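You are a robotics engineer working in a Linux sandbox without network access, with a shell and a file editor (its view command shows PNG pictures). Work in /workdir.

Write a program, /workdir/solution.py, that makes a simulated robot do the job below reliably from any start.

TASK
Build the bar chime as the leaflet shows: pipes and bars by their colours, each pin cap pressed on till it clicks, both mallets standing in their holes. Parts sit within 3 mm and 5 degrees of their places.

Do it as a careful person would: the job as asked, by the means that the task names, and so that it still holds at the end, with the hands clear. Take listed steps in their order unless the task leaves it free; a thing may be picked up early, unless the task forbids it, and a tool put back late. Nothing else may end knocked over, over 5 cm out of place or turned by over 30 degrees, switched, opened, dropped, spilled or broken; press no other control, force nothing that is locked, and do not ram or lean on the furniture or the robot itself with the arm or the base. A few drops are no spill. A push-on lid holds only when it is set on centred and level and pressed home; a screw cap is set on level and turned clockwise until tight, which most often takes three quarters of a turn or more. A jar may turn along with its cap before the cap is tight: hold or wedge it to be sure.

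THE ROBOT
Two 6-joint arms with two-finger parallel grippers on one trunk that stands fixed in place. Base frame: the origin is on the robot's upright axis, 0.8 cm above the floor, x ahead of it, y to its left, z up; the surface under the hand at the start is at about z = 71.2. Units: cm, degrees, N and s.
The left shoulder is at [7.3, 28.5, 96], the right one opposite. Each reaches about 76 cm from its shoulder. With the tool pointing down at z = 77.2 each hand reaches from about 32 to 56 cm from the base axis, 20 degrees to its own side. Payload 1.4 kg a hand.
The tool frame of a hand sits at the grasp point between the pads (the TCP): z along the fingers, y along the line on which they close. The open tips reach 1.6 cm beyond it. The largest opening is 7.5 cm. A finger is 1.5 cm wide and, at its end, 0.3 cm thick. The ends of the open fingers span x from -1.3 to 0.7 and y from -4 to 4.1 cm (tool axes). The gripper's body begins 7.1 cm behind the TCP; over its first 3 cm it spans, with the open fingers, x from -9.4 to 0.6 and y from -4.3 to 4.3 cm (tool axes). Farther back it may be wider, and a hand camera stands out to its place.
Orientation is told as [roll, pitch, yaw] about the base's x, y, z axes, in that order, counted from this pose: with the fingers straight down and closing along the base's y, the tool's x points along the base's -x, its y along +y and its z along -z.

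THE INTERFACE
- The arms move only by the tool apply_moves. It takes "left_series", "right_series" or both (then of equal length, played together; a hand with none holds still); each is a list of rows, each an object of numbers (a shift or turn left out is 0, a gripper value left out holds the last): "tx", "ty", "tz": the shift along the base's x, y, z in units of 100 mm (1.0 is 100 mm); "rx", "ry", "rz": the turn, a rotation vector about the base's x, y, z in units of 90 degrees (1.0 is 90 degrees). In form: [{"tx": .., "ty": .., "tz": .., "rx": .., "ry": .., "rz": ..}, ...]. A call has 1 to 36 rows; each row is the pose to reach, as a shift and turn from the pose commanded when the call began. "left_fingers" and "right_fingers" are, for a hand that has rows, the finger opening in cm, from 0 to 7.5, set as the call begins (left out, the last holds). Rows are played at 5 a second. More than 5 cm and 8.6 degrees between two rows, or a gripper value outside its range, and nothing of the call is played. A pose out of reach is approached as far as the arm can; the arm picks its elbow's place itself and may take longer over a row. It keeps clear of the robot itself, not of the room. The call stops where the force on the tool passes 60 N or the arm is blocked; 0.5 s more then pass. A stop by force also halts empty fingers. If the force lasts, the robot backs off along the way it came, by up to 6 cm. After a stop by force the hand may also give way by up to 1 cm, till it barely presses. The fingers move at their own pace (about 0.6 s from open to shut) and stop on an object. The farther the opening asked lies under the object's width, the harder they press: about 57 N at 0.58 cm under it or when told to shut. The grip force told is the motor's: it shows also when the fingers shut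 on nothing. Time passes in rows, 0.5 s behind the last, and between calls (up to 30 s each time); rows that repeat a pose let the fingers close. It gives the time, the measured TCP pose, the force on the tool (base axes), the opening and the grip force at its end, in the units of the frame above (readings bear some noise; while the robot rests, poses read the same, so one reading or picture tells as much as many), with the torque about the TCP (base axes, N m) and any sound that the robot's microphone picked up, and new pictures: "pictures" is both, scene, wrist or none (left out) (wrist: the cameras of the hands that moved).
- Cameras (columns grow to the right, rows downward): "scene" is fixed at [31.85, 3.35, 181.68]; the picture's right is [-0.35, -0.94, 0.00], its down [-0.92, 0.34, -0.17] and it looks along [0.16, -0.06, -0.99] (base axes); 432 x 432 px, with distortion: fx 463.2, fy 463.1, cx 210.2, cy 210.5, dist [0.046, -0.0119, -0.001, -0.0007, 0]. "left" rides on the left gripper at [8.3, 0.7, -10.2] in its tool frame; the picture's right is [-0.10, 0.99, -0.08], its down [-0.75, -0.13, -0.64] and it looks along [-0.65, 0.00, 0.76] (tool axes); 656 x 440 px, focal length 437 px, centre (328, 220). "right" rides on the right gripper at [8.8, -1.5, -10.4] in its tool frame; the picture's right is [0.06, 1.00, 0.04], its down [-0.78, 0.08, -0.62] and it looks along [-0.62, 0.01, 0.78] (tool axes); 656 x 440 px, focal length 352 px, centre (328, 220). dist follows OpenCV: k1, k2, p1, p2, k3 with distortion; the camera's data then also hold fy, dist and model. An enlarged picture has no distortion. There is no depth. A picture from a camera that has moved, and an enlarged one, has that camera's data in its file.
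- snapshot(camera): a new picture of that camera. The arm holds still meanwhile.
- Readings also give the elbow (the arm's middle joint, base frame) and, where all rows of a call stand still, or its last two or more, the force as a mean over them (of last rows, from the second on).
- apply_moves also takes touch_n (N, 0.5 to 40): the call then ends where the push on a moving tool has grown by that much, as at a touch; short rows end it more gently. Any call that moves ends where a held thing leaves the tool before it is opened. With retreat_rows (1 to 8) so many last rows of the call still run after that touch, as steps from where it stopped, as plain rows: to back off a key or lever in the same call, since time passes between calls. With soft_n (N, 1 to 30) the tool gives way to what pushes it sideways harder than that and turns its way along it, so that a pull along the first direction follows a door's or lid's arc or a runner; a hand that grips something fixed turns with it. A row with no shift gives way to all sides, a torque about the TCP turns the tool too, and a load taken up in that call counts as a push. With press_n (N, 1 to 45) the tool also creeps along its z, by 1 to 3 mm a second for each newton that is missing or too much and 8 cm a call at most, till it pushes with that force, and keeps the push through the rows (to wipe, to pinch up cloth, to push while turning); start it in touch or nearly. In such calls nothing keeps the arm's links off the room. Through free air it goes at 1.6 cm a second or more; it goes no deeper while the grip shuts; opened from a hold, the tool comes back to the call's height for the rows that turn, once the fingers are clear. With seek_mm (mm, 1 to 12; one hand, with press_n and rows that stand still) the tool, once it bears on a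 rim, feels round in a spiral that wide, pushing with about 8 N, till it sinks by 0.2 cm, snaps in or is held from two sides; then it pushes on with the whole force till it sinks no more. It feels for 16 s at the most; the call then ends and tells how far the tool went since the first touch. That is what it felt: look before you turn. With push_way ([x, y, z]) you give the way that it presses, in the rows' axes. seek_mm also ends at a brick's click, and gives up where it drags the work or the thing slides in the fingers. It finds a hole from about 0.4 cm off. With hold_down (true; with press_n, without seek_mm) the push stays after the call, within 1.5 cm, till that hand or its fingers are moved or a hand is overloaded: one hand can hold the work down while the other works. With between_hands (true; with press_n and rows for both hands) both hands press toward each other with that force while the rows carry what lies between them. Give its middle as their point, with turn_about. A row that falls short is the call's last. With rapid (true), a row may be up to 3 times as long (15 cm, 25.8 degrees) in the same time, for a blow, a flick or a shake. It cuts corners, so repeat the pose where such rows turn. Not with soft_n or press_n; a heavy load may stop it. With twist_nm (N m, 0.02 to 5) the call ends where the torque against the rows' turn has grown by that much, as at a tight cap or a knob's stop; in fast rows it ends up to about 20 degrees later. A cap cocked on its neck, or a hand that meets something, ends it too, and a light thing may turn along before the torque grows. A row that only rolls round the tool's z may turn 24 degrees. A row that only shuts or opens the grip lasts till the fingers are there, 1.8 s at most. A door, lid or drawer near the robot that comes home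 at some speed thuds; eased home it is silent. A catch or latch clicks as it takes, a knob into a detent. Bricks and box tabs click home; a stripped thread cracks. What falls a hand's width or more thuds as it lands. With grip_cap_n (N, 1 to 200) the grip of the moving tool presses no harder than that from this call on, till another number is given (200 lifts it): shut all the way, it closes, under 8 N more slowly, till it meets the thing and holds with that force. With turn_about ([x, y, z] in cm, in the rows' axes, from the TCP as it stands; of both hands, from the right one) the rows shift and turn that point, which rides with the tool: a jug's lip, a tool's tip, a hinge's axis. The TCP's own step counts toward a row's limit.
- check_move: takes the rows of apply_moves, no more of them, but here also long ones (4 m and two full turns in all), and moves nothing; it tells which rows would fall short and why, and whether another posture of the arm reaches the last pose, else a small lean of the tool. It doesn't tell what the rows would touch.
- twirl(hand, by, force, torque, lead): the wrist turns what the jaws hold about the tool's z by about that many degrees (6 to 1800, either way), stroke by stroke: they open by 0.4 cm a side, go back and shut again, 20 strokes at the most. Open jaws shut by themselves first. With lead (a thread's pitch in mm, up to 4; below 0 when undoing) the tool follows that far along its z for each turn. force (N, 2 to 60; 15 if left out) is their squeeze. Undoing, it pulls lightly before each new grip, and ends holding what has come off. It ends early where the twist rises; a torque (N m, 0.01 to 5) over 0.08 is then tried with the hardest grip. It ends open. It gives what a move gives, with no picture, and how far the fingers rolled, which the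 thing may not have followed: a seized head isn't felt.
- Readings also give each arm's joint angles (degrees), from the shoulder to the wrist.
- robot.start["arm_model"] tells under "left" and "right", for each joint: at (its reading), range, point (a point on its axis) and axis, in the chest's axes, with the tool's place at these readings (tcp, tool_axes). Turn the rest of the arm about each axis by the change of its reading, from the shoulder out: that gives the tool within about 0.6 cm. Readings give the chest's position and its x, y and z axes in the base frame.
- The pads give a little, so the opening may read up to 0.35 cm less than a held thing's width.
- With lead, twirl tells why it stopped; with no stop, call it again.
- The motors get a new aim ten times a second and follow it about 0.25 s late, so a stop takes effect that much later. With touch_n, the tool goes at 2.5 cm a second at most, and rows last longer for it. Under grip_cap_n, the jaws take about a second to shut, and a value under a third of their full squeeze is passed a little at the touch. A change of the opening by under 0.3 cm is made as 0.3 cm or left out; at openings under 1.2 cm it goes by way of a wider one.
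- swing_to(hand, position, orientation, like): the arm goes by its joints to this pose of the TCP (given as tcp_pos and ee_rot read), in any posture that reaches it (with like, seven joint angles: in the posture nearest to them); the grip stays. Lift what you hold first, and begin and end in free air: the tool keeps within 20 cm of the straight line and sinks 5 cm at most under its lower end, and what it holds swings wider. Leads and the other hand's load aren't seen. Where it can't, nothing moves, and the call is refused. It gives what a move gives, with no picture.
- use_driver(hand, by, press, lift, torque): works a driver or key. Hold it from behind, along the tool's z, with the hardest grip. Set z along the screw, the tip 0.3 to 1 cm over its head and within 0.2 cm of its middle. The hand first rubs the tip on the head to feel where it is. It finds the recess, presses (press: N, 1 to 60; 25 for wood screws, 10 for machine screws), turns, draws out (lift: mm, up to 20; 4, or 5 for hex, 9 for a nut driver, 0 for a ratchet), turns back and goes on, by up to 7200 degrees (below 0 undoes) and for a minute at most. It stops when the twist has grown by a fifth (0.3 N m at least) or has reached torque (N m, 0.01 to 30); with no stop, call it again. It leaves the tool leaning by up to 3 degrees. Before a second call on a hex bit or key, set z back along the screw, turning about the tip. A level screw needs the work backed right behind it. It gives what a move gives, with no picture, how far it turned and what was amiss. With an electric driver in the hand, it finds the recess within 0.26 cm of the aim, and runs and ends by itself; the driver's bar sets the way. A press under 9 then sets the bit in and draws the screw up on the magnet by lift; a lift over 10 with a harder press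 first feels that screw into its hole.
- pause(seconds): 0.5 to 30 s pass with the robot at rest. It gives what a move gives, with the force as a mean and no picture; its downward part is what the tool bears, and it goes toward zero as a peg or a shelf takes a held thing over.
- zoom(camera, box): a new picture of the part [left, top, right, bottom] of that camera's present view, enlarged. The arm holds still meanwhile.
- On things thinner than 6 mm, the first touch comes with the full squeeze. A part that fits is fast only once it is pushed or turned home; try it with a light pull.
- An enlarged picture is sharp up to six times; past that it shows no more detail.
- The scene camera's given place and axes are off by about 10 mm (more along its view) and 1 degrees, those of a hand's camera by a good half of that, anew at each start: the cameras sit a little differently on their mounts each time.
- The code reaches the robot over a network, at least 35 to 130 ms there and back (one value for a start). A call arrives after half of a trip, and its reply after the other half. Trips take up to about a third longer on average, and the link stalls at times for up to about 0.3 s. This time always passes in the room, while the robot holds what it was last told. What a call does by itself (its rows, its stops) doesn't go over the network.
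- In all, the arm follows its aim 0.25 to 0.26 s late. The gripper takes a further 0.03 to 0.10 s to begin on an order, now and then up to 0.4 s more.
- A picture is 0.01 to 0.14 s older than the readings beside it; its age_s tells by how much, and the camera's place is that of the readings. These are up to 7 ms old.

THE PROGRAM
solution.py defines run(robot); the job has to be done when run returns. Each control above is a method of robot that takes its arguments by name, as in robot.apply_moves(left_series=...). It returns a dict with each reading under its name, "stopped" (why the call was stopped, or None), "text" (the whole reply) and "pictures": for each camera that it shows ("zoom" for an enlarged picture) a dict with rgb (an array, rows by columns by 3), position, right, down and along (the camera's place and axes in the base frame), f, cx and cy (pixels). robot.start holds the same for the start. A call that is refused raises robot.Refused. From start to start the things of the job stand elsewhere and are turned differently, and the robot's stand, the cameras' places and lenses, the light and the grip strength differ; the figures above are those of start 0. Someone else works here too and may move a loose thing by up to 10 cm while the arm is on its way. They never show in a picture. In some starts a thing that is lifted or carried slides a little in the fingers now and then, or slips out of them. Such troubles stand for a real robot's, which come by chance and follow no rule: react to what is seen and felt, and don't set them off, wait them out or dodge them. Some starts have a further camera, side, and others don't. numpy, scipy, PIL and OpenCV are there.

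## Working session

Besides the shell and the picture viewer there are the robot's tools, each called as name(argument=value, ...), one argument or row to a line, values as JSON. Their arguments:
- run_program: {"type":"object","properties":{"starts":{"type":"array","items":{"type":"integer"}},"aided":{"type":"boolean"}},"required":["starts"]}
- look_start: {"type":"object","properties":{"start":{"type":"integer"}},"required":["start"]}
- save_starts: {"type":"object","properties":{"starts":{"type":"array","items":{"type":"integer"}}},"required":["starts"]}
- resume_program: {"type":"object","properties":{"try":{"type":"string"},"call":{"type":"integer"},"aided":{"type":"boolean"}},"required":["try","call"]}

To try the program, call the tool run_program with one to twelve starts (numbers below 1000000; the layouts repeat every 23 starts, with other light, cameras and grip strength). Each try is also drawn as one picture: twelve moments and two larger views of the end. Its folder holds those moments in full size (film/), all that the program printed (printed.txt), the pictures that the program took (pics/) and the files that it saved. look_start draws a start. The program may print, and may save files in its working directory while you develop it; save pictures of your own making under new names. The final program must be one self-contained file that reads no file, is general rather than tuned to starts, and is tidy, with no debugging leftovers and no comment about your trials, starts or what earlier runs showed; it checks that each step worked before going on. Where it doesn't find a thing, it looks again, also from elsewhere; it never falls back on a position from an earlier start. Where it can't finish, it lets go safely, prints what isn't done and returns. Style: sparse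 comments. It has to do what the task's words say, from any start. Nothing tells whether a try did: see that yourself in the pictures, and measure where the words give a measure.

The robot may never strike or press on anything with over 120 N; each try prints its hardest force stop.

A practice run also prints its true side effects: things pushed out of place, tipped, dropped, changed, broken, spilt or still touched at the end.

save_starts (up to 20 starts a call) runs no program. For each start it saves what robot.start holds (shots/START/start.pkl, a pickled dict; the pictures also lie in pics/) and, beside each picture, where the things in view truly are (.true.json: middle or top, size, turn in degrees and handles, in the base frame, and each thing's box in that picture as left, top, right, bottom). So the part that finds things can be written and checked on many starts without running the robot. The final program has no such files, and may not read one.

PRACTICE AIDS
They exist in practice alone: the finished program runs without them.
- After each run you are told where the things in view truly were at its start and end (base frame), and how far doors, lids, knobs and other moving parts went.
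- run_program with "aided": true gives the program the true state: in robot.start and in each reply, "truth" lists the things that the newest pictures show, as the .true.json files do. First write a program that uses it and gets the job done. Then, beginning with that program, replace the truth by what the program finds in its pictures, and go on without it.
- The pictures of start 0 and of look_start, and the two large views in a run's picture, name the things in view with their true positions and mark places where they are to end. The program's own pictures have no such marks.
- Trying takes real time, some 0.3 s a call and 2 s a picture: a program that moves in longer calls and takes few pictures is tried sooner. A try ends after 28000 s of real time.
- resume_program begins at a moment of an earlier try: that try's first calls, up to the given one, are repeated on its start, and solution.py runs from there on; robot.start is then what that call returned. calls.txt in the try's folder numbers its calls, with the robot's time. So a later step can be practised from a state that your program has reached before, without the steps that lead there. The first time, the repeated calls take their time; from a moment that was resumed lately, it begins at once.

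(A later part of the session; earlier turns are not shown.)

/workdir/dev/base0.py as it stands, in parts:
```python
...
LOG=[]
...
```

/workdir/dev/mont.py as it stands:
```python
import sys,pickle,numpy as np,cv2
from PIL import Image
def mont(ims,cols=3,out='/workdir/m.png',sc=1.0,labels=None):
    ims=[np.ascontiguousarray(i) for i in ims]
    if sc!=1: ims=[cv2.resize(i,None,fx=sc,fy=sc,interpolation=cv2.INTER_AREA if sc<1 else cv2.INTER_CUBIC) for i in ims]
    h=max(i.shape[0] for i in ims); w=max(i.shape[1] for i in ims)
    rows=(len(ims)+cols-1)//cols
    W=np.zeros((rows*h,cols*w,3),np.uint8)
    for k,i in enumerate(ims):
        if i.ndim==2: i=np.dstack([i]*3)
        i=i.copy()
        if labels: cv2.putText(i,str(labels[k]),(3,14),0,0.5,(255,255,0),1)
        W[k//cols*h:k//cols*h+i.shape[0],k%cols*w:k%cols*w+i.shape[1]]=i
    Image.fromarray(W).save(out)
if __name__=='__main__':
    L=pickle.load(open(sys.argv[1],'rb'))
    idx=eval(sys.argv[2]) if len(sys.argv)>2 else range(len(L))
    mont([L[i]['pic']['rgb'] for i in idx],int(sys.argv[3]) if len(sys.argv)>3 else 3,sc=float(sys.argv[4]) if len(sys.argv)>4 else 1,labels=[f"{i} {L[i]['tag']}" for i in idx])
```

View /workdir/m.png

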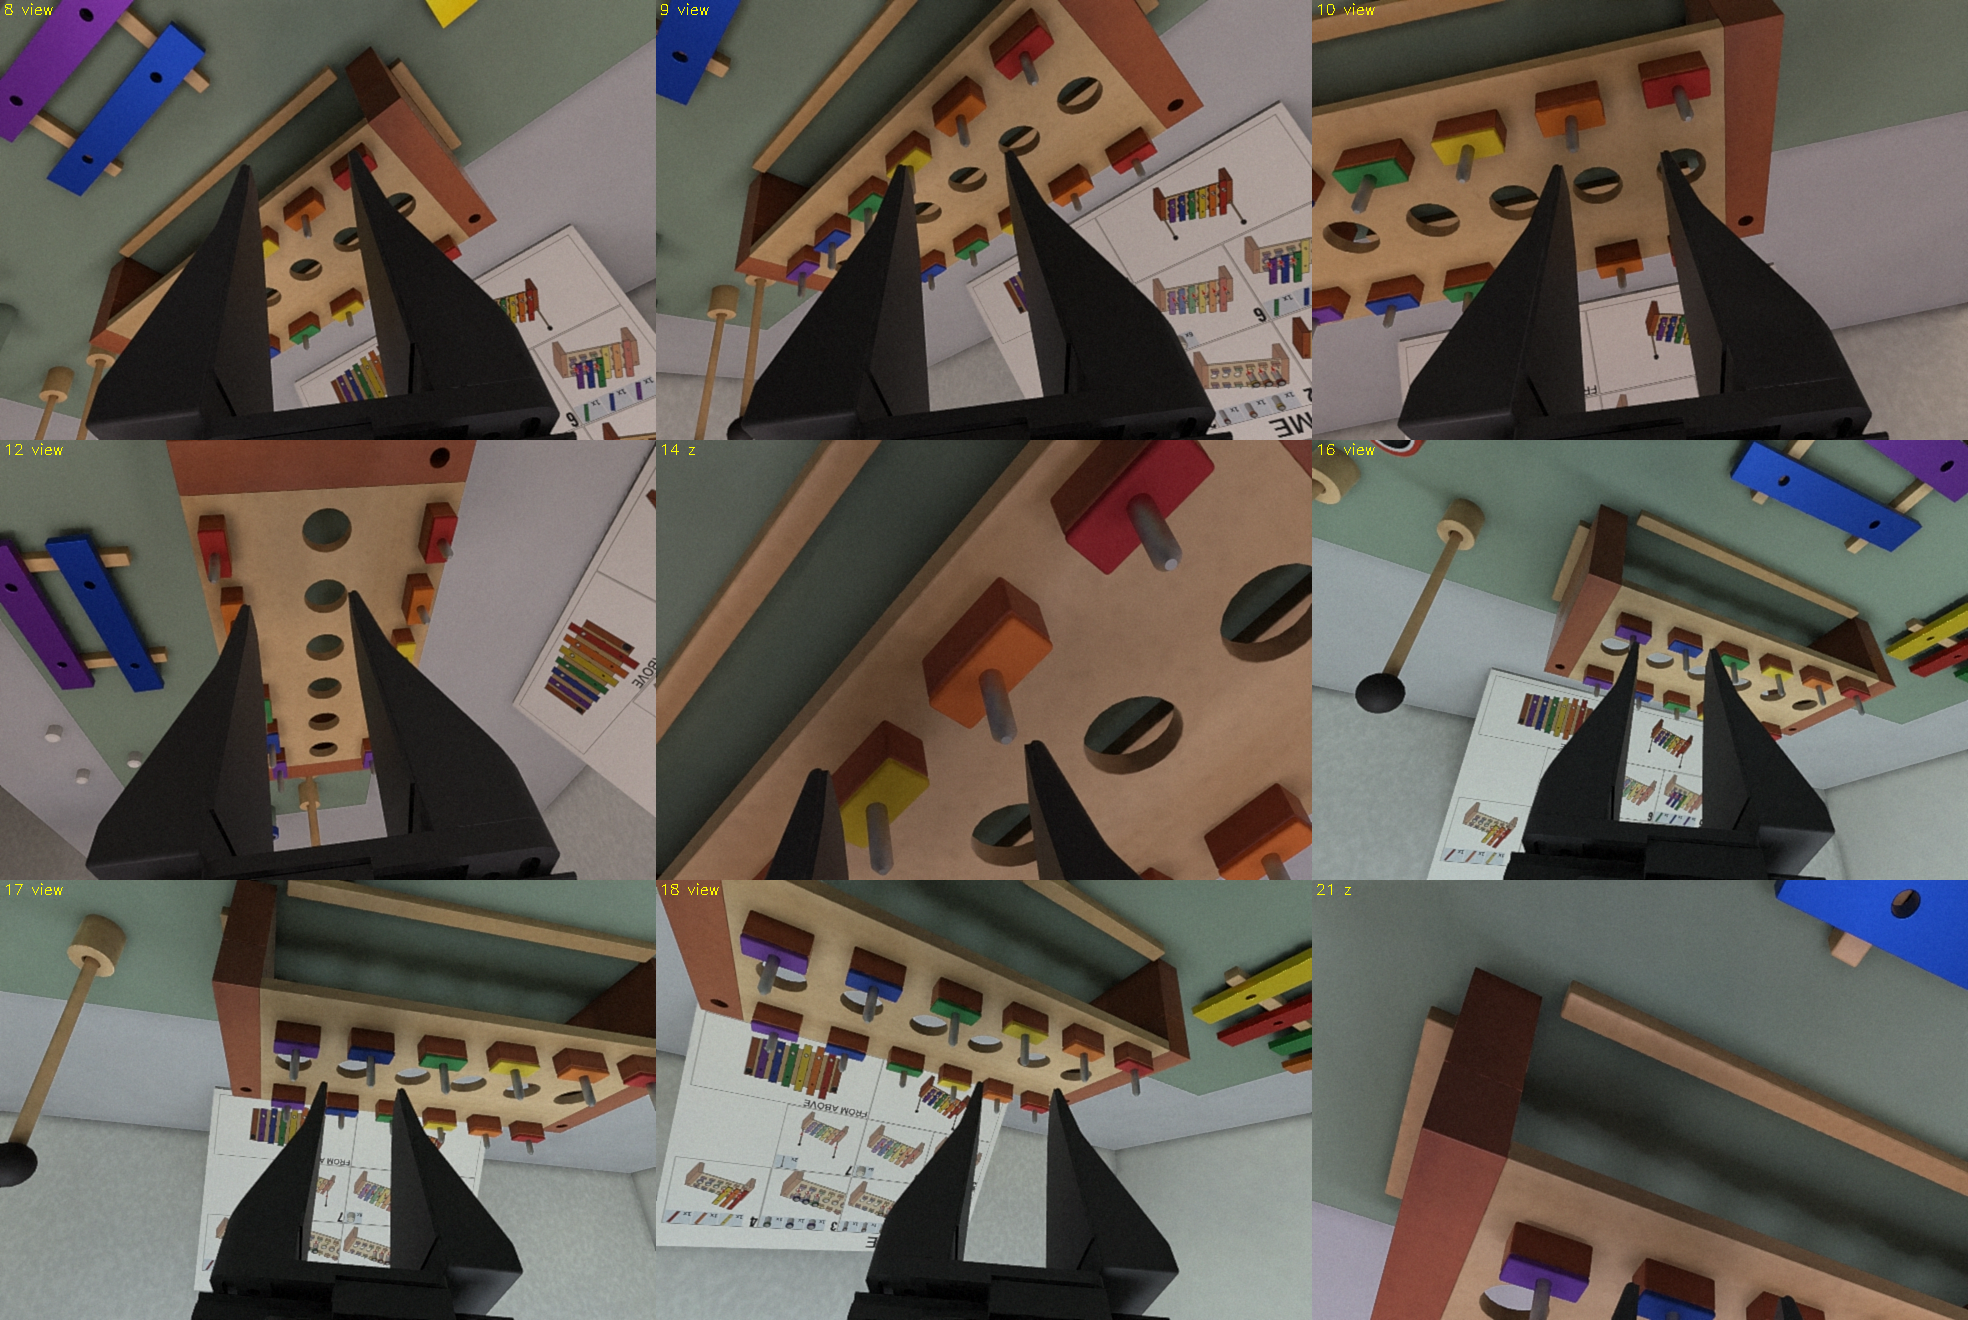

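```bash
cd /workdir
cat > dev/vis.py <<'E'
import cv2
import numpy as np
from scipy.spatial.transform import Rotation

UP = np.array([0.0, 0.0, 1.0])


# ---------------------------------------------------------------- geometry

def unit(v):
    v = np.asarray(v, float)
    return v / np.maximum(np.linalg.norm(v, axis=-1, keepdims=True), 1e-12)


def pose(p=(0, 0, 0), R=None):
    T = np.eye(4)
    T[:3, 3] = p
    if R is not None:
        T[:3, :3] = R
    return T


def turn(rotvec_deg):
    return Rotation.from_rotvec(np.array(rotvec_deg, float), degrees=True).as_matrix()


def rotvec(R):
    return Rotation.from_matrix(np.array(R[:3, :3])).as_rotvec(degrees=True)


def inv(T):
    return pose(-T[:3, :3].T @ T[:3, 3], T[:3, :3].T)


def carry(T, points):
    return np.asarray(points, float) @ T[:3, :3].T + T[:3, 3]


def nudged(T, step):
    """T shifted by step[:3] (cm) and turned about its own origin by step[3:] (degrees)."""
    return pose(T[:3, 3] + step[:3], turn(step[3:]) @ T[:3, :3])


def offset(A, B):
    """The step that nudges B onto A."""
    return np.r_[A[:3, 3] - B[:3, 3], rotvec(A[:3, :3] @ B[:3, :3].T)]


# ---------------------------------------------------------------- pictures

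class View:
    """A picture with its camera; T is the camera's pose (right, down, along)."""

    def __init__(self, picture):
        self.rgb = np.asarray(picture["rgb"], np.float32)
        u, _, v = np.linalg.svd(np.array([picture[k] for k in ("right", "down", "along")], float).T)
        self.told = pose(picture["position"], u @ v)
        self.T = self.told
        self.f = float(picture["f"])
        self.centre = np.array([picture["cx"], picture["cy"]], float) - 0.5
        self.size = np.array(self.rgb.shape[1::-1])
        if picture.get("dist") is not None:
            lens = np.array([[self.f, 0, self.centre[0]], [0, self.f, self.centre[1]], [0, 0, 1]])
            raw = lens.copy()
            raw[1, 1] = picture.get("fy", self.f)
            self.rgb = cv2.undistort(self.rgb, raw, np.array(picture["dist"], float), None, lens)

    def project(self, points):
        q = (np.asarray(points, float) - self.T[:3, 3]) @ self.T[:3, :3]
        return q[..., :2] / np.maximum(q[..., 2:], 1e-3) * self.f + self.centre

    def rays(self, pixels):
        x = (np.asarray(pixels, float) - self.centre) / self.f
        return unit(np.concatenate([x, np.ones_like(x[..., :1])], -1) @ self.T[:3, :3].T)

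    def on_level(self, pixels, z):
        d = self.rays(pixels)
        return self.T[:3, 3] + d * (z - self.T[2, 3]) / d[..., 2:]

    def inside(self, pixels, margin=3):
        return ((pixels > margin) & (pixels < self.size - 1 - margin)).all(-1)

    def sample(self, pixels, image=None):
        image = self.rgb if image is None else image
        grid = np.asarray(pixels, np.float32)
        flat = grid.reshape(len(grid), -1, 2)
        out = cv2.remap(image, flat[..., 0], flat[..., 1], cv2.INTER_LINEAR, borderMode=cv2.BORDER_REPLICATE)
        return out.reshape(grid.shape[:-1] + image.shape[2:])


# ---------------------------------------------------------------- shapes

class Solid:
    """A convex shape in its body's axes, held as planes for ray casting."""

    def __init__(self, corners, colour, drawn=True):
        from scipy.spatial import ConvexHull
        self.corners = np.asarray(corners, float)
        self.colour = np.array(colour, float)
        self.drawn = drawn
        self.planes = np.unique(ConvexHull(self.corners).equations.round(6), axis=0)
        self.middle = (self.corners.min(0) + self.corners.max(0)) / 2
        self.radius = np.linalg.norm(self.corners - self.middle, axis=1).max()

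    def hit(self, eye, rays):
        """Distance along each ray (inf where it misses) and the normal there."""
        slope = rays @ self.planes[:, :3].T
        slope[np.abs(slope) < 1e-9] = 1e-9
        t = -(self.planes[:, :3] @ eye + self.planes[:, 3]) / slope
        entry = np.where(slope < 0, t, -np.inf)
        near, far = entry.max(1), np.where(slope > 0, t, np.inf).min(1)
        return np.where((near < far) & (near > 0), near, np.inf), self.planes[entry.argmax(1), :3]


def line_samples(a, b, step):
    n = int(np.clip(np.linalg.norm(b - a) / step, 1, 40))
    return a + np.outer((np.arange(n) + 0.5) / n, b - a), np.tile(unit(b - a), (n, 1))


def ring_samples(centre, u, v, step):
    n = int(np.clip(2 * np.pi * np.linalg.norm(u) / step, 10, 60))
    a = np.arange(n)[:, None] * 2 * np.pi / n
    return centre + np.cos(a) * u + np.sin(a) * v, unit(np.cos(a) * v - np.sin(a) * u)


class Box(Solid):
    SIGNS = np.array([[x, y, z] for x in (-1, 1) for y in (-1, 1) for z in (-1, 1)])
    EDGES = [(i, i | bit) for i in range(8) for bit in (1, 2, 4) if not i & bit]

    def __init__(self, x, y, length, width, bottom, top, colour, drawn=True):
        half = np.array([length, width, top - bottom]) / 2
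        super().__init__([x, y, (bottom + top) / 2] + self.SIGNS * half, colour, drawn)

    def outline(self, eye, step):
        return [line_samples(self.corners[i], self.corners[j], step) for i, j in self.EDGES]


class Round(Solid):
    """An upright cylinder or cone stump; a very flat one stands for a hole or a mark."""

    def __init__(self, x, y, radius, bottom, top, colour, top_radius=None, drawn=True):
        self.ends = [(np.array([x, y, bottom]), radius), (np.array([x, y, top]), top_radius or radius)]
        a = np.arange(24) * np.pi / 12
        ring = np.c_[np.cos(a), np.sin(a), 0 * a]
        super().__init__(np.vstack([c + r * ring for c, r in self.ends]), colour, drawn)

    def outline(self, eye, step):
        (low, r0), (high, r1) = self.ends
        rings = [ring_samples(c, np.array([r, 0, 0]), np.array([0, r, 0]), step) for c, r in self.ends]
        if high[2] - low[2] < 0.04:
            return rings[1:]
        e = eye - low
        ratio = (r0 + (r1 - r0) * e[2] / (high[2] - low[2])) / max(np.hypot(e[0], e[1]), 1e-6)
        if abs(ratio) < 1:
            for side in (-1, 1):
                a = np.arctan2(e[1], e[0]) + side * np.arccos(ratio)
                out = np.array([np.cos(a), np.sin(a), 0])
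                rings.append(line_samples(low + r0 * out, high + r1 * out, step))
        return rings


class Ball:
    drawn = True

    def __init__(self, z, radius, colour):
        self.middle, self.radius, self.colour = np.array([0, 0, z]), radius, np.array(colour, float)

    def hit(self, eye, rays):
        along = rays @ (self.middle - eye)
        gap = along ** 2 - np.sum((self.middle - eye) ** 2) + self.radius ** 2
        t = along - np.sqrt(np.maximum(gap, 0))
        return np.where((gap > 0) & (t > 0), t, np.inf), unit(eye + t[:, None] * rays - self.middle)

    def outline(self, eye, step):
        d = eye - self.middle
        k = min(self.radius ** 2 / (d @ d), 0.99)
        u = unit(np.cross(d, [0.3, 0.9, 0.1])) * self.radius * np.sqrt(1 - k)
        return [ring_samples(self.middle + k * d, u, np.cross(unit(d), u), step)]


class Body:
    def __init__(self, solids, T=None):
        self.solids, self.T = solids, T


def cast(view, pixels, bodies):
    """What each pixel shows: distance, id of the solid and its rough colour."""
    rays = view.rays(pixels)
    depth, owner = np.full(len(rays), np.inf), np.zeros(len(rays), np.int64)
    colour = np.tile(np.array(TABLE, float), (len(rays), 1))
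    for body in bodies:
        eye, local = carry(inv(body.T), view.T[:3, 3]), rays @ body.T[:3, :3]
        for solid in body.solids:
            d = solid.middle - eye
            near = np.flatnonzero(d @ d - (local @ d) ** 2 < solid.radius ** 2)
            if len(near):
                t, normal = solid.hit(eye, local[near])
                first = t < depth[near]
                k = near[first]
                depth[k], owner[k] = t[first], id(solid)
                colour[k] = np.outer(0.55 + 0.45 * np.maximum(normal[first] @ body.T[2, :3], 0), solid.colour)
    return depth, owner, colour


TABLE = (170, 170, 175)
DIM = 12.0


class Edges:
    """The visible edge points of one body in one view, with the colour step expected across each."""

    def __init__(self, view, body, others, spacing=5.0, limit=900):
        self.view, self.body = view, body
        eye = carry(inv(body.T), view.T[:3, 3])
        points, tangents, owner = [], [], []
        for solid in body.solids:
            if solid.drawn:
                for p, t in solid.outline(eye, spacing * np.linalg.norm(solid.middle - eye) / view.f):
                    points.append(p)
                    tangents.append(t)
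                    owner.append(np.full(len(p), id(solid)))
        self.points, self.tangents, self.owner = np.vstack(points), np.vstack(tangents), np.concatenate(owner)
        self.keep(view.inside(self.pixels()))
        pixels, normals = self.pixels(), self.normals()
        bodies = [body] + [b for b in others if b is not body]
        n = len(pixels)
        depth, owner, colour = cast(view, np.vstack([pixels - 1.6 * normals, pixels + 1.6 * normals]), bodies)
        depth, owner, colour = depth.reshape(2, n), owner.reshape(2, n), colour.reshape(2, n, 3)
        distance = np.linalg.norm(self.points - eye, axis=1)
        slack = 0.05 + 7 * distance / view.f
        step = np.log(colour[1] + DIM) - np.log(colour[0] + DIM)
        seen = (((owner == self.owner) & (depth < distance + 2 * slack)).any(0) & (depth > distance - slack).all(0)
                & (np.linalg.norm(step, axis=1) > 0.1))
        chosen = np.flatnonzero(seen)
        chosen = chosen[np.linspace(0, len(chosen) - 1, min(limit, len(chosen))).astype(int)]
        self.keep(chosen)
        self.step = unit(step[chosen])

    def keep(self, which):
        self.points, self.tangents, self.owner = self.points[which], self.tangents[which], self.owner[which]

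    def pixels(self):
        return self.view.project(carry(self.body.T, self.points))

    def normals(self):
        ahead = self.view.project(carry(self.body.T, self.points + 0.01 * self.tangents)) - self.pixels()
        return unit(ahead[:, ::-1] * [1, -1])

    def match(self, reach):
        """Looks along each normal for the edge; sets normal, found (pixels) and weight (0 where none)."""
        pixels, self.normal = self.pixels(), self.normals()
        self.found, self.weight = pixels, np.zeros(len(pixels))
        if not len(pixels):
            return
        k = np.arange(-int(reach) - 3, int(reach) + 4)
        grid = pixels[:, None] + k[:, None] * self.normal[:, None]
        side = (self.normal[:, ::-1] * [1, -1])[:, None]
        profile = sum(self.view.sample(grid + s * side) for s in (-2, -1, 0, 1, 2)) / 5
        slope = (profile[:, 3:-1] - profile[:, 1:-3]) + 0.5 * (profile[:, 4:] - profile[:, :-4])
        step = np.log(profile[:, 4:] + DIM) - np.log(profile[:, :-4] + DIM)
        size, contrast = np.linalg.norm(slope, axis=2), np.linalg.norm(step, axis=2)
        agree = np.einsum("nkc,nc->nk", unit(step), self.step)
        score = (contrast / (contrast + 0.15) * np.clip((agree + 0.1) / 0.8, 0, 1) * (contrast > 0.07))[:, 1:-1]
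        a, b, c = size[:, :-2], size[:, 1:-1], size[:, 2:]
        score = score * ((b >= a) & (b > c))
        best = (score * np.exp(-0.7 * (k[3:-3] / reach) ** 2)).argmax(1)
        row = np.arange(len(best))
        a, b, c = a[row, best], b[row, best], c[row, best]
        shift = k[3:-3][best] + np.clip(0.5 * (c - a) / np.maximum(2 * b - a - c, 1e-6), -0.5, 0.5)
        self.found, self.weight = pixels + shift[:, None] * self.normal, score[row, best]

    def errors(self):
        return np.sum((self.pixels() - self.found) * self.normal, axis=1)

    def support(self, within=1.5):
        return float(np.mean((self.weight > 0.25) & (np.abs(self.errors()) < within))) if len(self.points) else 0.0
E
cat > dev/fitframe.py <<'E'
from vis import *
import pickle,time,sys
from mont import mont
np.set_printoptions(precision=2,suppress=True,linewidth=170)
PAINT=[(200,35,45),(235,120,45),(230,200,55),(60,150,70),(40,75,180),(130,60,175)]
WOOD=(225,180,135);BROWN=(165,85,65);STEEL=(150,150,155);DARK=(45,40,35);MAT=(105,130,110)
P0=dict(pitch=4.1,hole=1.21,L=29.1,wall=2.3,W=12.8,H=8.2,deck=0.8,padx=1.2,pady=2.5,padh=1.0,felt=0.2,pin=0.25,near=1.9,far=1.4,ch=0.2,tip=0.13,mx=5.1,my=13.4,mr=0.5,
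        d0=5.27,d1=5.0,d2=4.69,d3=4.33,d4=4.06,d5=3.75)
def frame(p):
    g=type('g',(),p)
    S=[Box(0,0,g.W,g.L-2*g.wall,-g.deck,0,WOOD)]
    for s in (1,-1):
        S+=[Box(0,s*(g.L-g.wall)/2,g.W,g.wall,-g.H,0,BROWN),Round(g.mx,s*g.my,g.mr,-.01,.005,DARK)]
    for i in range(6):
        y=(2.5-i)*g.pitch
        S.append(Round(0,y,g.hole,-.01,.005,DARK))
        for s,h in((-1,g.near),(1,g.far)):
            x=s*p[f'd{i}']; t=g.padh+g.felt
            S+=[Box(x,y,g.padx,g.pady,0,g.padh,BROWN),Box(x,y,g.padx,g.pady,g.padh,t,PAINT[i]),Round(x,y,g.pin,t,t+h-g.ch,STEEL),Round(x,y,g.pin,t+h-g.ch,t+h,STEEL,g.tip)]
    S.append(Box(-6,0,29,80,-g.H-1.3,-g.H,MAT,drawn=False))
    return S
def fingers(w):
    S=[]
    for s in (1,-1):
        c=[(x,s*(w/2+y),1.6) for x in(.7,-1.2) for y in (-.1,.45)]+[(x,s*(w/2+y),-7.1) for x in(1.0,-8) for y in (-.1,3)]
        S.append(Solid(c,(30,30,30),False))
    S.append(Box(-4.4,0,11,10,-10,-6.5,(30,30,30),False))
    return S
def draw(v,Es,sc=1):
    im=np.clip(v.rgb,0,255).astype(np.uint8)
    im=cv2.resize(im,None,fx=sc,fy=sc,interpolation=cv2.INTER_CUBIC)
    for E in Es:
        ok=(E.weight>.25)&(np.abs(E.errors())<1.5) if hasattr(E,'weight') else np.ones(len(E.points),bool)
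        for p,o in zip(E.pixels(),ok):
            cv2.circle(im,tuple(int(x) for x in np.round(((p+.5)*sc-.5)*16)),14,(0,255,255) if o else (255,0,255),-1,cv2.LINE_AA,4)
    return im
def fitcam(v,B,others,reaches):
    for r in reaches:
        o=others(v)
        E=Edges(v,B,o); E.match(r)
        for it in range(4):
            T=v.T; e=E.errors(); J=[]
            for k in range(6):
                v.T=nudged(T,np.eye(6)[k]*1e-3); J.append((E.errors()-e)/1e-3)
            J=np.array(J).T; w=E.weight/(1+(e/(0.5+r/5))**2)
            v.T=nudged(T,-np.linalg.solve(J.T@(J*w[:,None])+np.eye(6)*r*r*.3,J.T@(w*e)))
    return E
def coarse(v,B,others,rng=60,rolls=(-4,0,4),zs=(-.06,0,.06)):
    k=3
    im=np.log(cv2.GaussianBlur(cv2.resize(v.rgb,None,fx=1/k,fy=1/k,interpolation=cv2.INTER_AREA),(0,0),0.8)+DIM)
    g=np.concatenate([cv2.Sobel(im,-1,1,0)/8,cv2.Sobel(im,-1,0,1)/8],2)
    g/=np.linalg.norm(g,axis=2,keepdims=True)+0.04
    n=rng//k; g=np.pad(g,((2*n,2*n),(2*n,2*n),(0,0)))
    E=Edges(v,B,others(v),limit=400); T=v.T; best=(-1,)
    D=np.linalg.norm(carry(B.T,E.points).mean(0)-T[:3,3])
    for ro in rolls:
      for z in zs:
        v.T=nudged(T,np.r_[T[:3,2]*z*D,T[:3,2]*ro])
        px=E.pixels(); nn=E.normals(); f=np.c_[nn[:,:1]*E.step,nn[:,1:]*E.step]
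        c=np.round((px+.5)/k-.5).astype(int)+2*n
        S=np.zeros((2*n+1,2*n+1))
        for (x,y),ff in zip(c,f):
            if n<=x<g.shape[1]-n and n<=y<g.shape[0]-n: S+=np.maximum(g[y-n:y+n+1,x-n:x+n+1]@ff,0)**2
        y,x=np.unravel_index(S.argmax(),S.shape)
        if S.max()>best[0]:
            m=px.mean(0); a,b=v.rays(m+k*np.array([x-n,y-n])),v.rays(m)
            best=(S.max(),nudged(v.T,np.r_[0,0,0,np.degrees(np.cross(a,b))]))
    v.T=best[1]
R0=np.diag([-1.,1,-1])
def tool(st,h): return pose(st[h+'_tcp_pos'],Rotation.from_euler('xyz',st[h+'_ee_rot'],degrees=True).as_matrix()@R0)
if __name__=='__main__':
    L=pickle.load(open('../runs/005_start0/log.pkl','rb'))
    B=Body(frame(P0),pose((55.7,4.5,80.8),turn((0,0,13))))
    ims=[];out={}
    for i,e in enumerate(L):
        if e['tag'] in('full','bars','pipes'): continue
        v=View(e['pic']); t0=time.time()
        if e['cam']=='scene': others=lambda v:[]
        else:
            X=inv(v.told)@tool(e['state'],e['cam']); F=fingers(3)
            others=lambda v:[Body(F,v.T@X)]
        coarse(v,B,others,rng=120 if e['box'] else 60)
        E=fitcam(v,B,others,(12,8,5,3,2))
        out[i]=v.T
        if i<22: print(i,e['tag'],len(E.points),round(E.support(),2),offset(v.T,v.told),round(time.time()-t0,1))
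        if i in(1,2,8,10,14,16,17,18,21): ims.append(draw(v,[E]))
    pickle.dump(out,open('poses5.pkl','wb'))
    mont(ims)
E
cd dev; python3 fitframe.py
```

```text
1 fr 900 0.91 [-2.01 -1.48 -1.32  0.96 -1.25 -0.52] 0.4
2 fr 900 0.67 [-3.05  0.72 -1.69 -0.26 -1.89 -0.62] 0.4
3 fr 900 0.71 [-1.   -2.72 -1.05  1.63 -0.66 -0.35] 0.4
4 fr 900 0.77 [-0.78 -1.14 -0.41  0.75 -0.47 -0.48] 0.4
8 view 675 0.57 [ 1.01 -1.85 -0.44  2.47 -2.54 -0.78] 0.3
9 view 900 0.46 [ 0.6  -2.13 -0.47  2.86 -3.21 -0.45] 0.3
10 view 900 0.58 [ 0.38 -1.8  -0.77  2.91 -3.63 -0.94] 0.3
11 view 900 0.57 [ 0.5  -1.78 -0.71  3.   -3.37 -0.22] 0.3
12 view 792 0.42 [ 0.26 -1.93  0.05  0.5  -2.86 -0.41] 0.3
13 view 900 0.48 [ 0.75 -1.94 -0.17  2.2  -2.53 -0.17] 0.3
14 z 900 0.45 [ 0.37 -1.75 -0.95  1.72 -5.04 -0.95] 0.4
15 view 508 0.66 [ 0.38 -1.63  0.49  1.94  0.19 -0.37] 0.2
16 view 900 0.56 [-0.02 -1.97 -0.38  2.43 -1.42  0.78] 0.3
17 view 900 0.6 [-0.46 -1.95 -0.23  1.88 -1.62  0.48] 0.3
18 view 900 0.61 [-0.11 -2.26 -0.2   1.81 -1.24  0.55] 0.3
19 view 856 0.66 [ 0.09 -1.98 -0.18  2.57 -1.79  0.19] 0.3
20 view 900 0.58 [-0.02 -2.15 -0.13  2.29 -0.85  0.27] 0.3
21 z 475 0.6 [-0.33 -2.01 -0.01  1.72 -1.17  0.16] 0.3
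```

View /workdir/m.png

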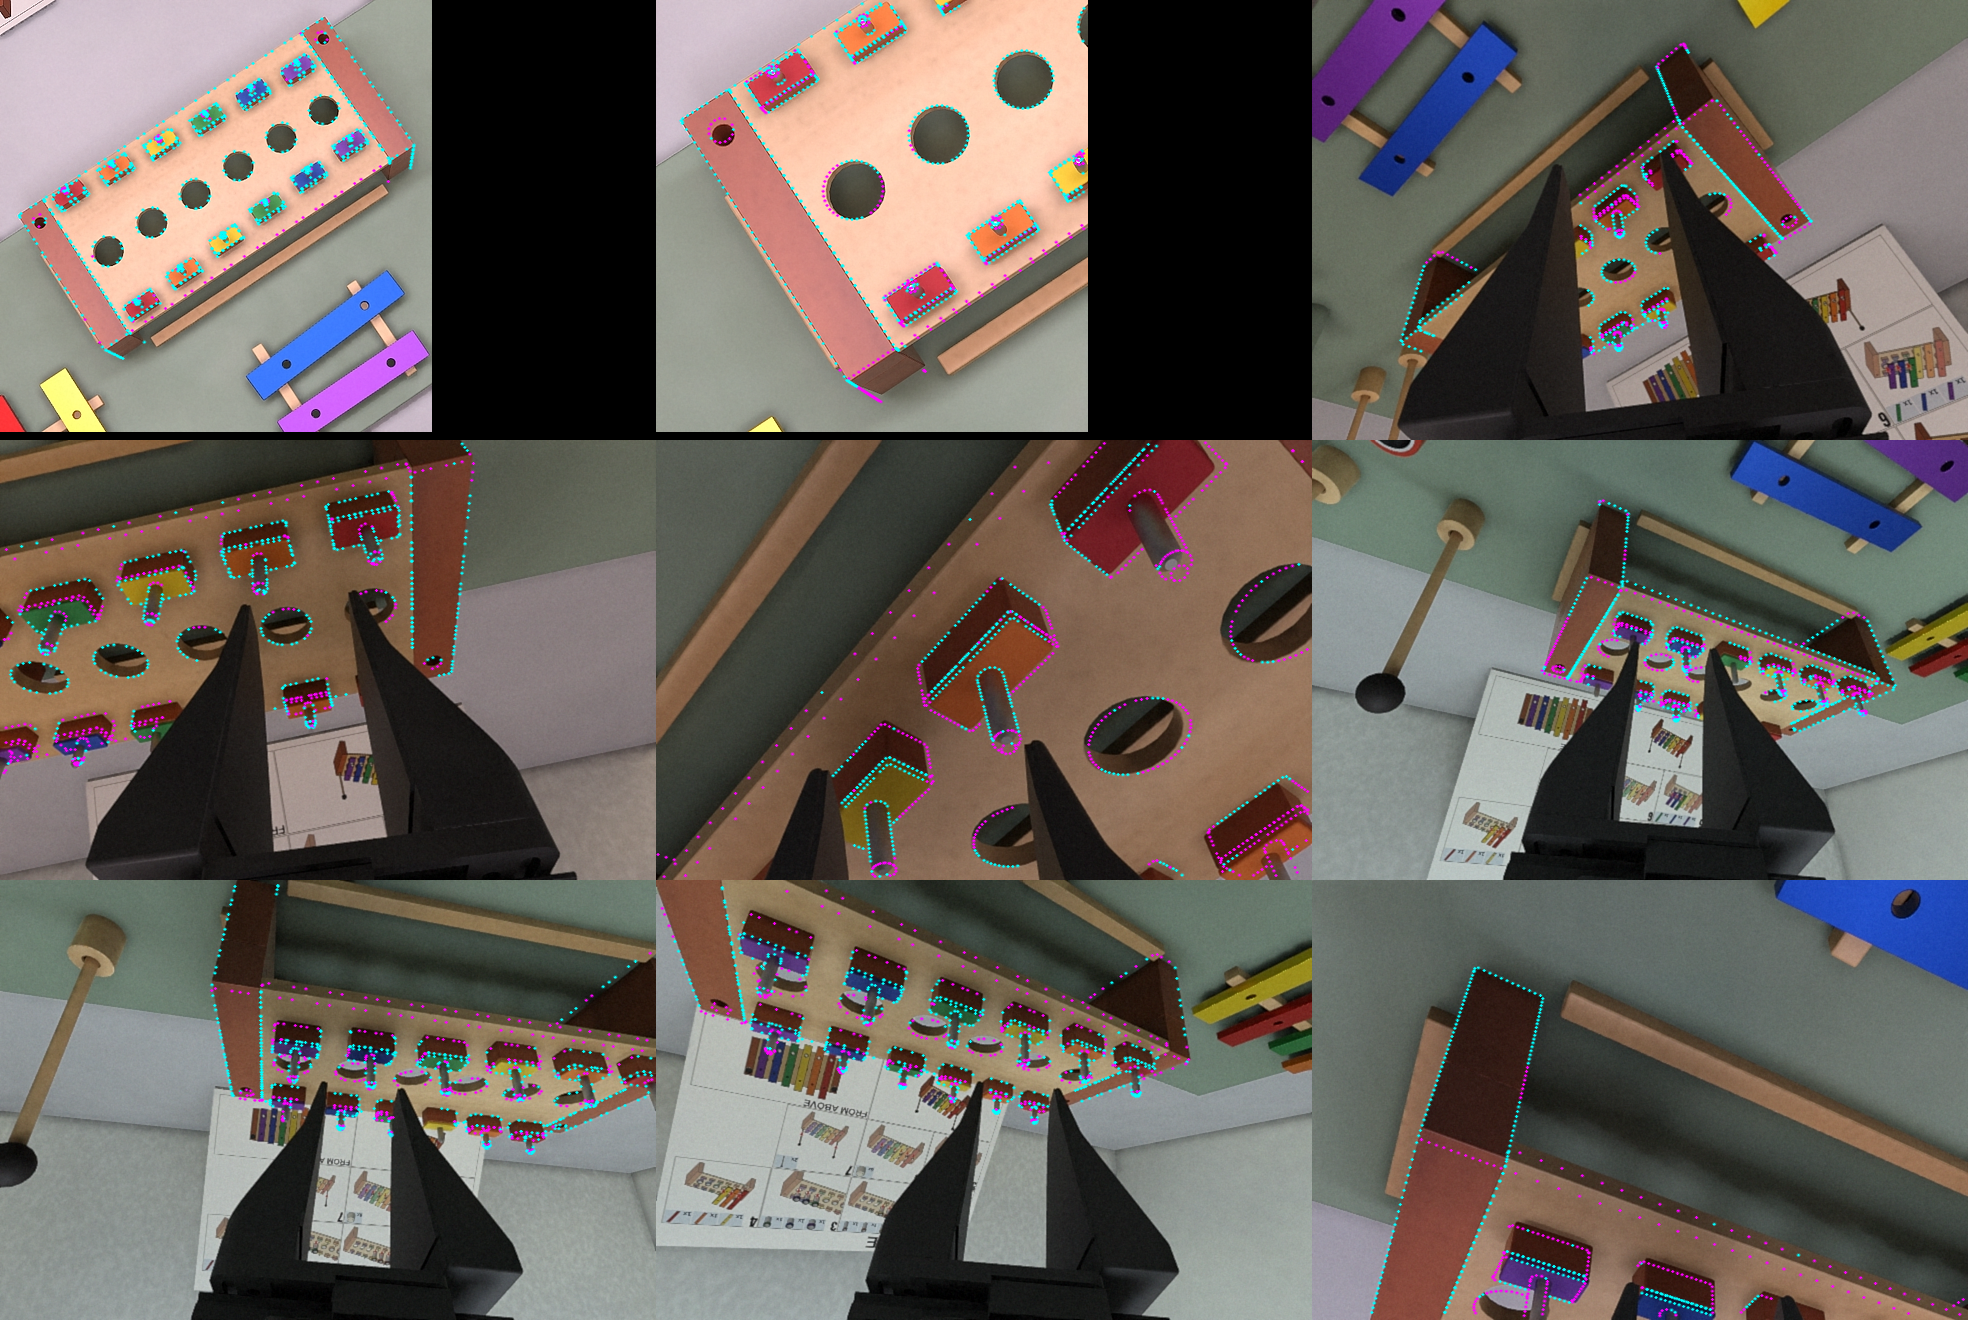

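```bash
cd /workdir/dev; cat > bundle.py <<'E'
from vis import *
def toloc(s,p):
    if isinstance(s,Round):
        (lo,r0),(hi,r1)=s.ends; f=(p[:,2]-lo[2])/(hi[2]-lo[2]); r=r0+(r1-r0)*f
        return np.c_[(p[:,:2]-lo[:2])/r[:,None],f]
    if isinstance(s,Ball): return (p-s.middle)/s.radius
    return (p-s.corners[0])/(s.corners[-1]-s.corners[0])
def fromloc(s,c):
    if isinstance(s,Round):
        (lo,r0),(hi,r1)=s.ends; f=c[:,2]; r=r0+(r1-r0)*f
        return np.c_[lo[:2]+c[:,:2]*r[:,None],lo[2]+f*(hi[2]-lo[2])]
    if isinstance(s,Ball): return s.middle+c*s.radius
    return s.corners[0]+c*(s.corners[-1]-s.corners[0])
def bundle(build,P,free,views,others,groups,reaches,prior=1.0,verbose=True):
    """build(P)->Body ; views share camera pose by groups; returns P"""
    P=dict(P); G=sorted(set(groups))
    for r in reaches:
        B=build(P); Bs=[build({**P,k:P[k]+1e-3}) for k in free]
        n=len(free)+6*len(G); H=np.eye(n)*prior; g=np.zeros(n); Es=[]
        for v,o,gr in zip(views,others,groups):
            E=Edges(v,B,o(v),spacing=3,limit=3000); E.match(r); e=E.errors(); p0=E.points.copy(); Es.append(E)
            J=np.zeros((len(e),n))
            idx=[np.flatnonzero(E.owner==id(s)) for s in B.solids]; loc=[toloc(s,p0[i]) for s,i in zip(B.solids,idx)]
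            for k,B2 in enumerate(Bs):
                p=p0.copy()
                for s,i,c in zip(B2.solids,idx,loc):
                    if len(i): p[i]=fromloc(s,c)
                E.points=p; E.body=B2; J[:,k]=(E.errors()-e)/1e-3
            E.points=p0; E.body=B; T=v.T
            for k in range(6):
                v.T=nudged(T,np.eye(6)[k]*1e-3); J[:,len(free)+6*G.index(gr)+k]=(E.errors()-e)/1e-3
            v.T=T; w=E.weight/(1+(e/(0.4+r/4))**2)
            H+=J.T@(J*w[:,None]); g+=J.T@(w*e)
        d=-np.linalg.solve(H,g)
        for k,x in zip(free,d): P[k]+=x
        for v,gr in zip(views,groups):
            j=len(free)+6*G.index(gr); v.T=nudged(v.T,d[j:j+6])
    sd=np.sqrt(np.diag(np.linalg.inv(H)))
    if verbose:
        print(' '.join(f'{k}={P[k]:.3f}({s*.5:.3f})' for k,s in zip(free,sd)))
        print([round(E.support(),2) for E in Es])
    return P,Es
E
cat > t3.py <<'E'
from fitframe import *; from bundle import *
L=pickle.load(open('../runs/005_start0/log.pkl','rb')); po=pickle.load(open('poses5.pkl','rb'))
idx=[1,2,3,4]+list(range(8,22)); V=[];O=[];G=[]
for i in idx:
    e=L[i]; v=View(e['pic']); g={2:1,3:1,4:1,14:13,21:20}.get(i,i); v.T=po[g]; V.append(v);G.append(g)
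    if e['cam']=='scene': O.append(lambda v:[])
    else: O.append(lambda v,X=inv(v.told)@tool(e['state'],e['cam']),F=fingers(3):[Body(F,v.T@X)])
build=lambda P:Body(frame(P),pose((55.7,4.5,80.8),turn((0,0,13))))
P,Es=bundle(build,P0,[k for k in P0 if k!='pitch'],V,O,G,(8,8,6,6,4,4,3,3,2,2,2))
pickle.dump(P,open('P.pkl','wb'))
mont([draw(V[k],[Es[k]]) for k in (1,6,10,13,14,17)])
E
python3 t3.py
```

```text
hole=1.200(0.001) L=29.318(0.003) wall=2.283(0.001) W=12.958(0.002) H=7.786(0.005) deck=0.738(0.003) padx=1.102(0.001) pady=2.442(0.001) padh=1.319(0.001) felt=0.157(0.001) pin=0.227(0.001) near=1.824(0.003) far=1.235(0.003) ch=0.111(0.003) tip=0.002(0.003) mx=4.935(0.004) my=13.535(0.003) mr=0.435(0.002) d0=5.259(0.001) d1=4.968(0.001) d2=4.680(0.001) d3=4.316(0.001) d4=4.054(0.001) d5=3.736(0.001)
[0.95, 0.95, 0.95, 0.94, 0.89, 0.85, 0.87, 0.86, 0.88, 0.85, 0.84, 0.9, 0.88, 0.81, 0.84, 0.9, 0.85, 0.86]
```

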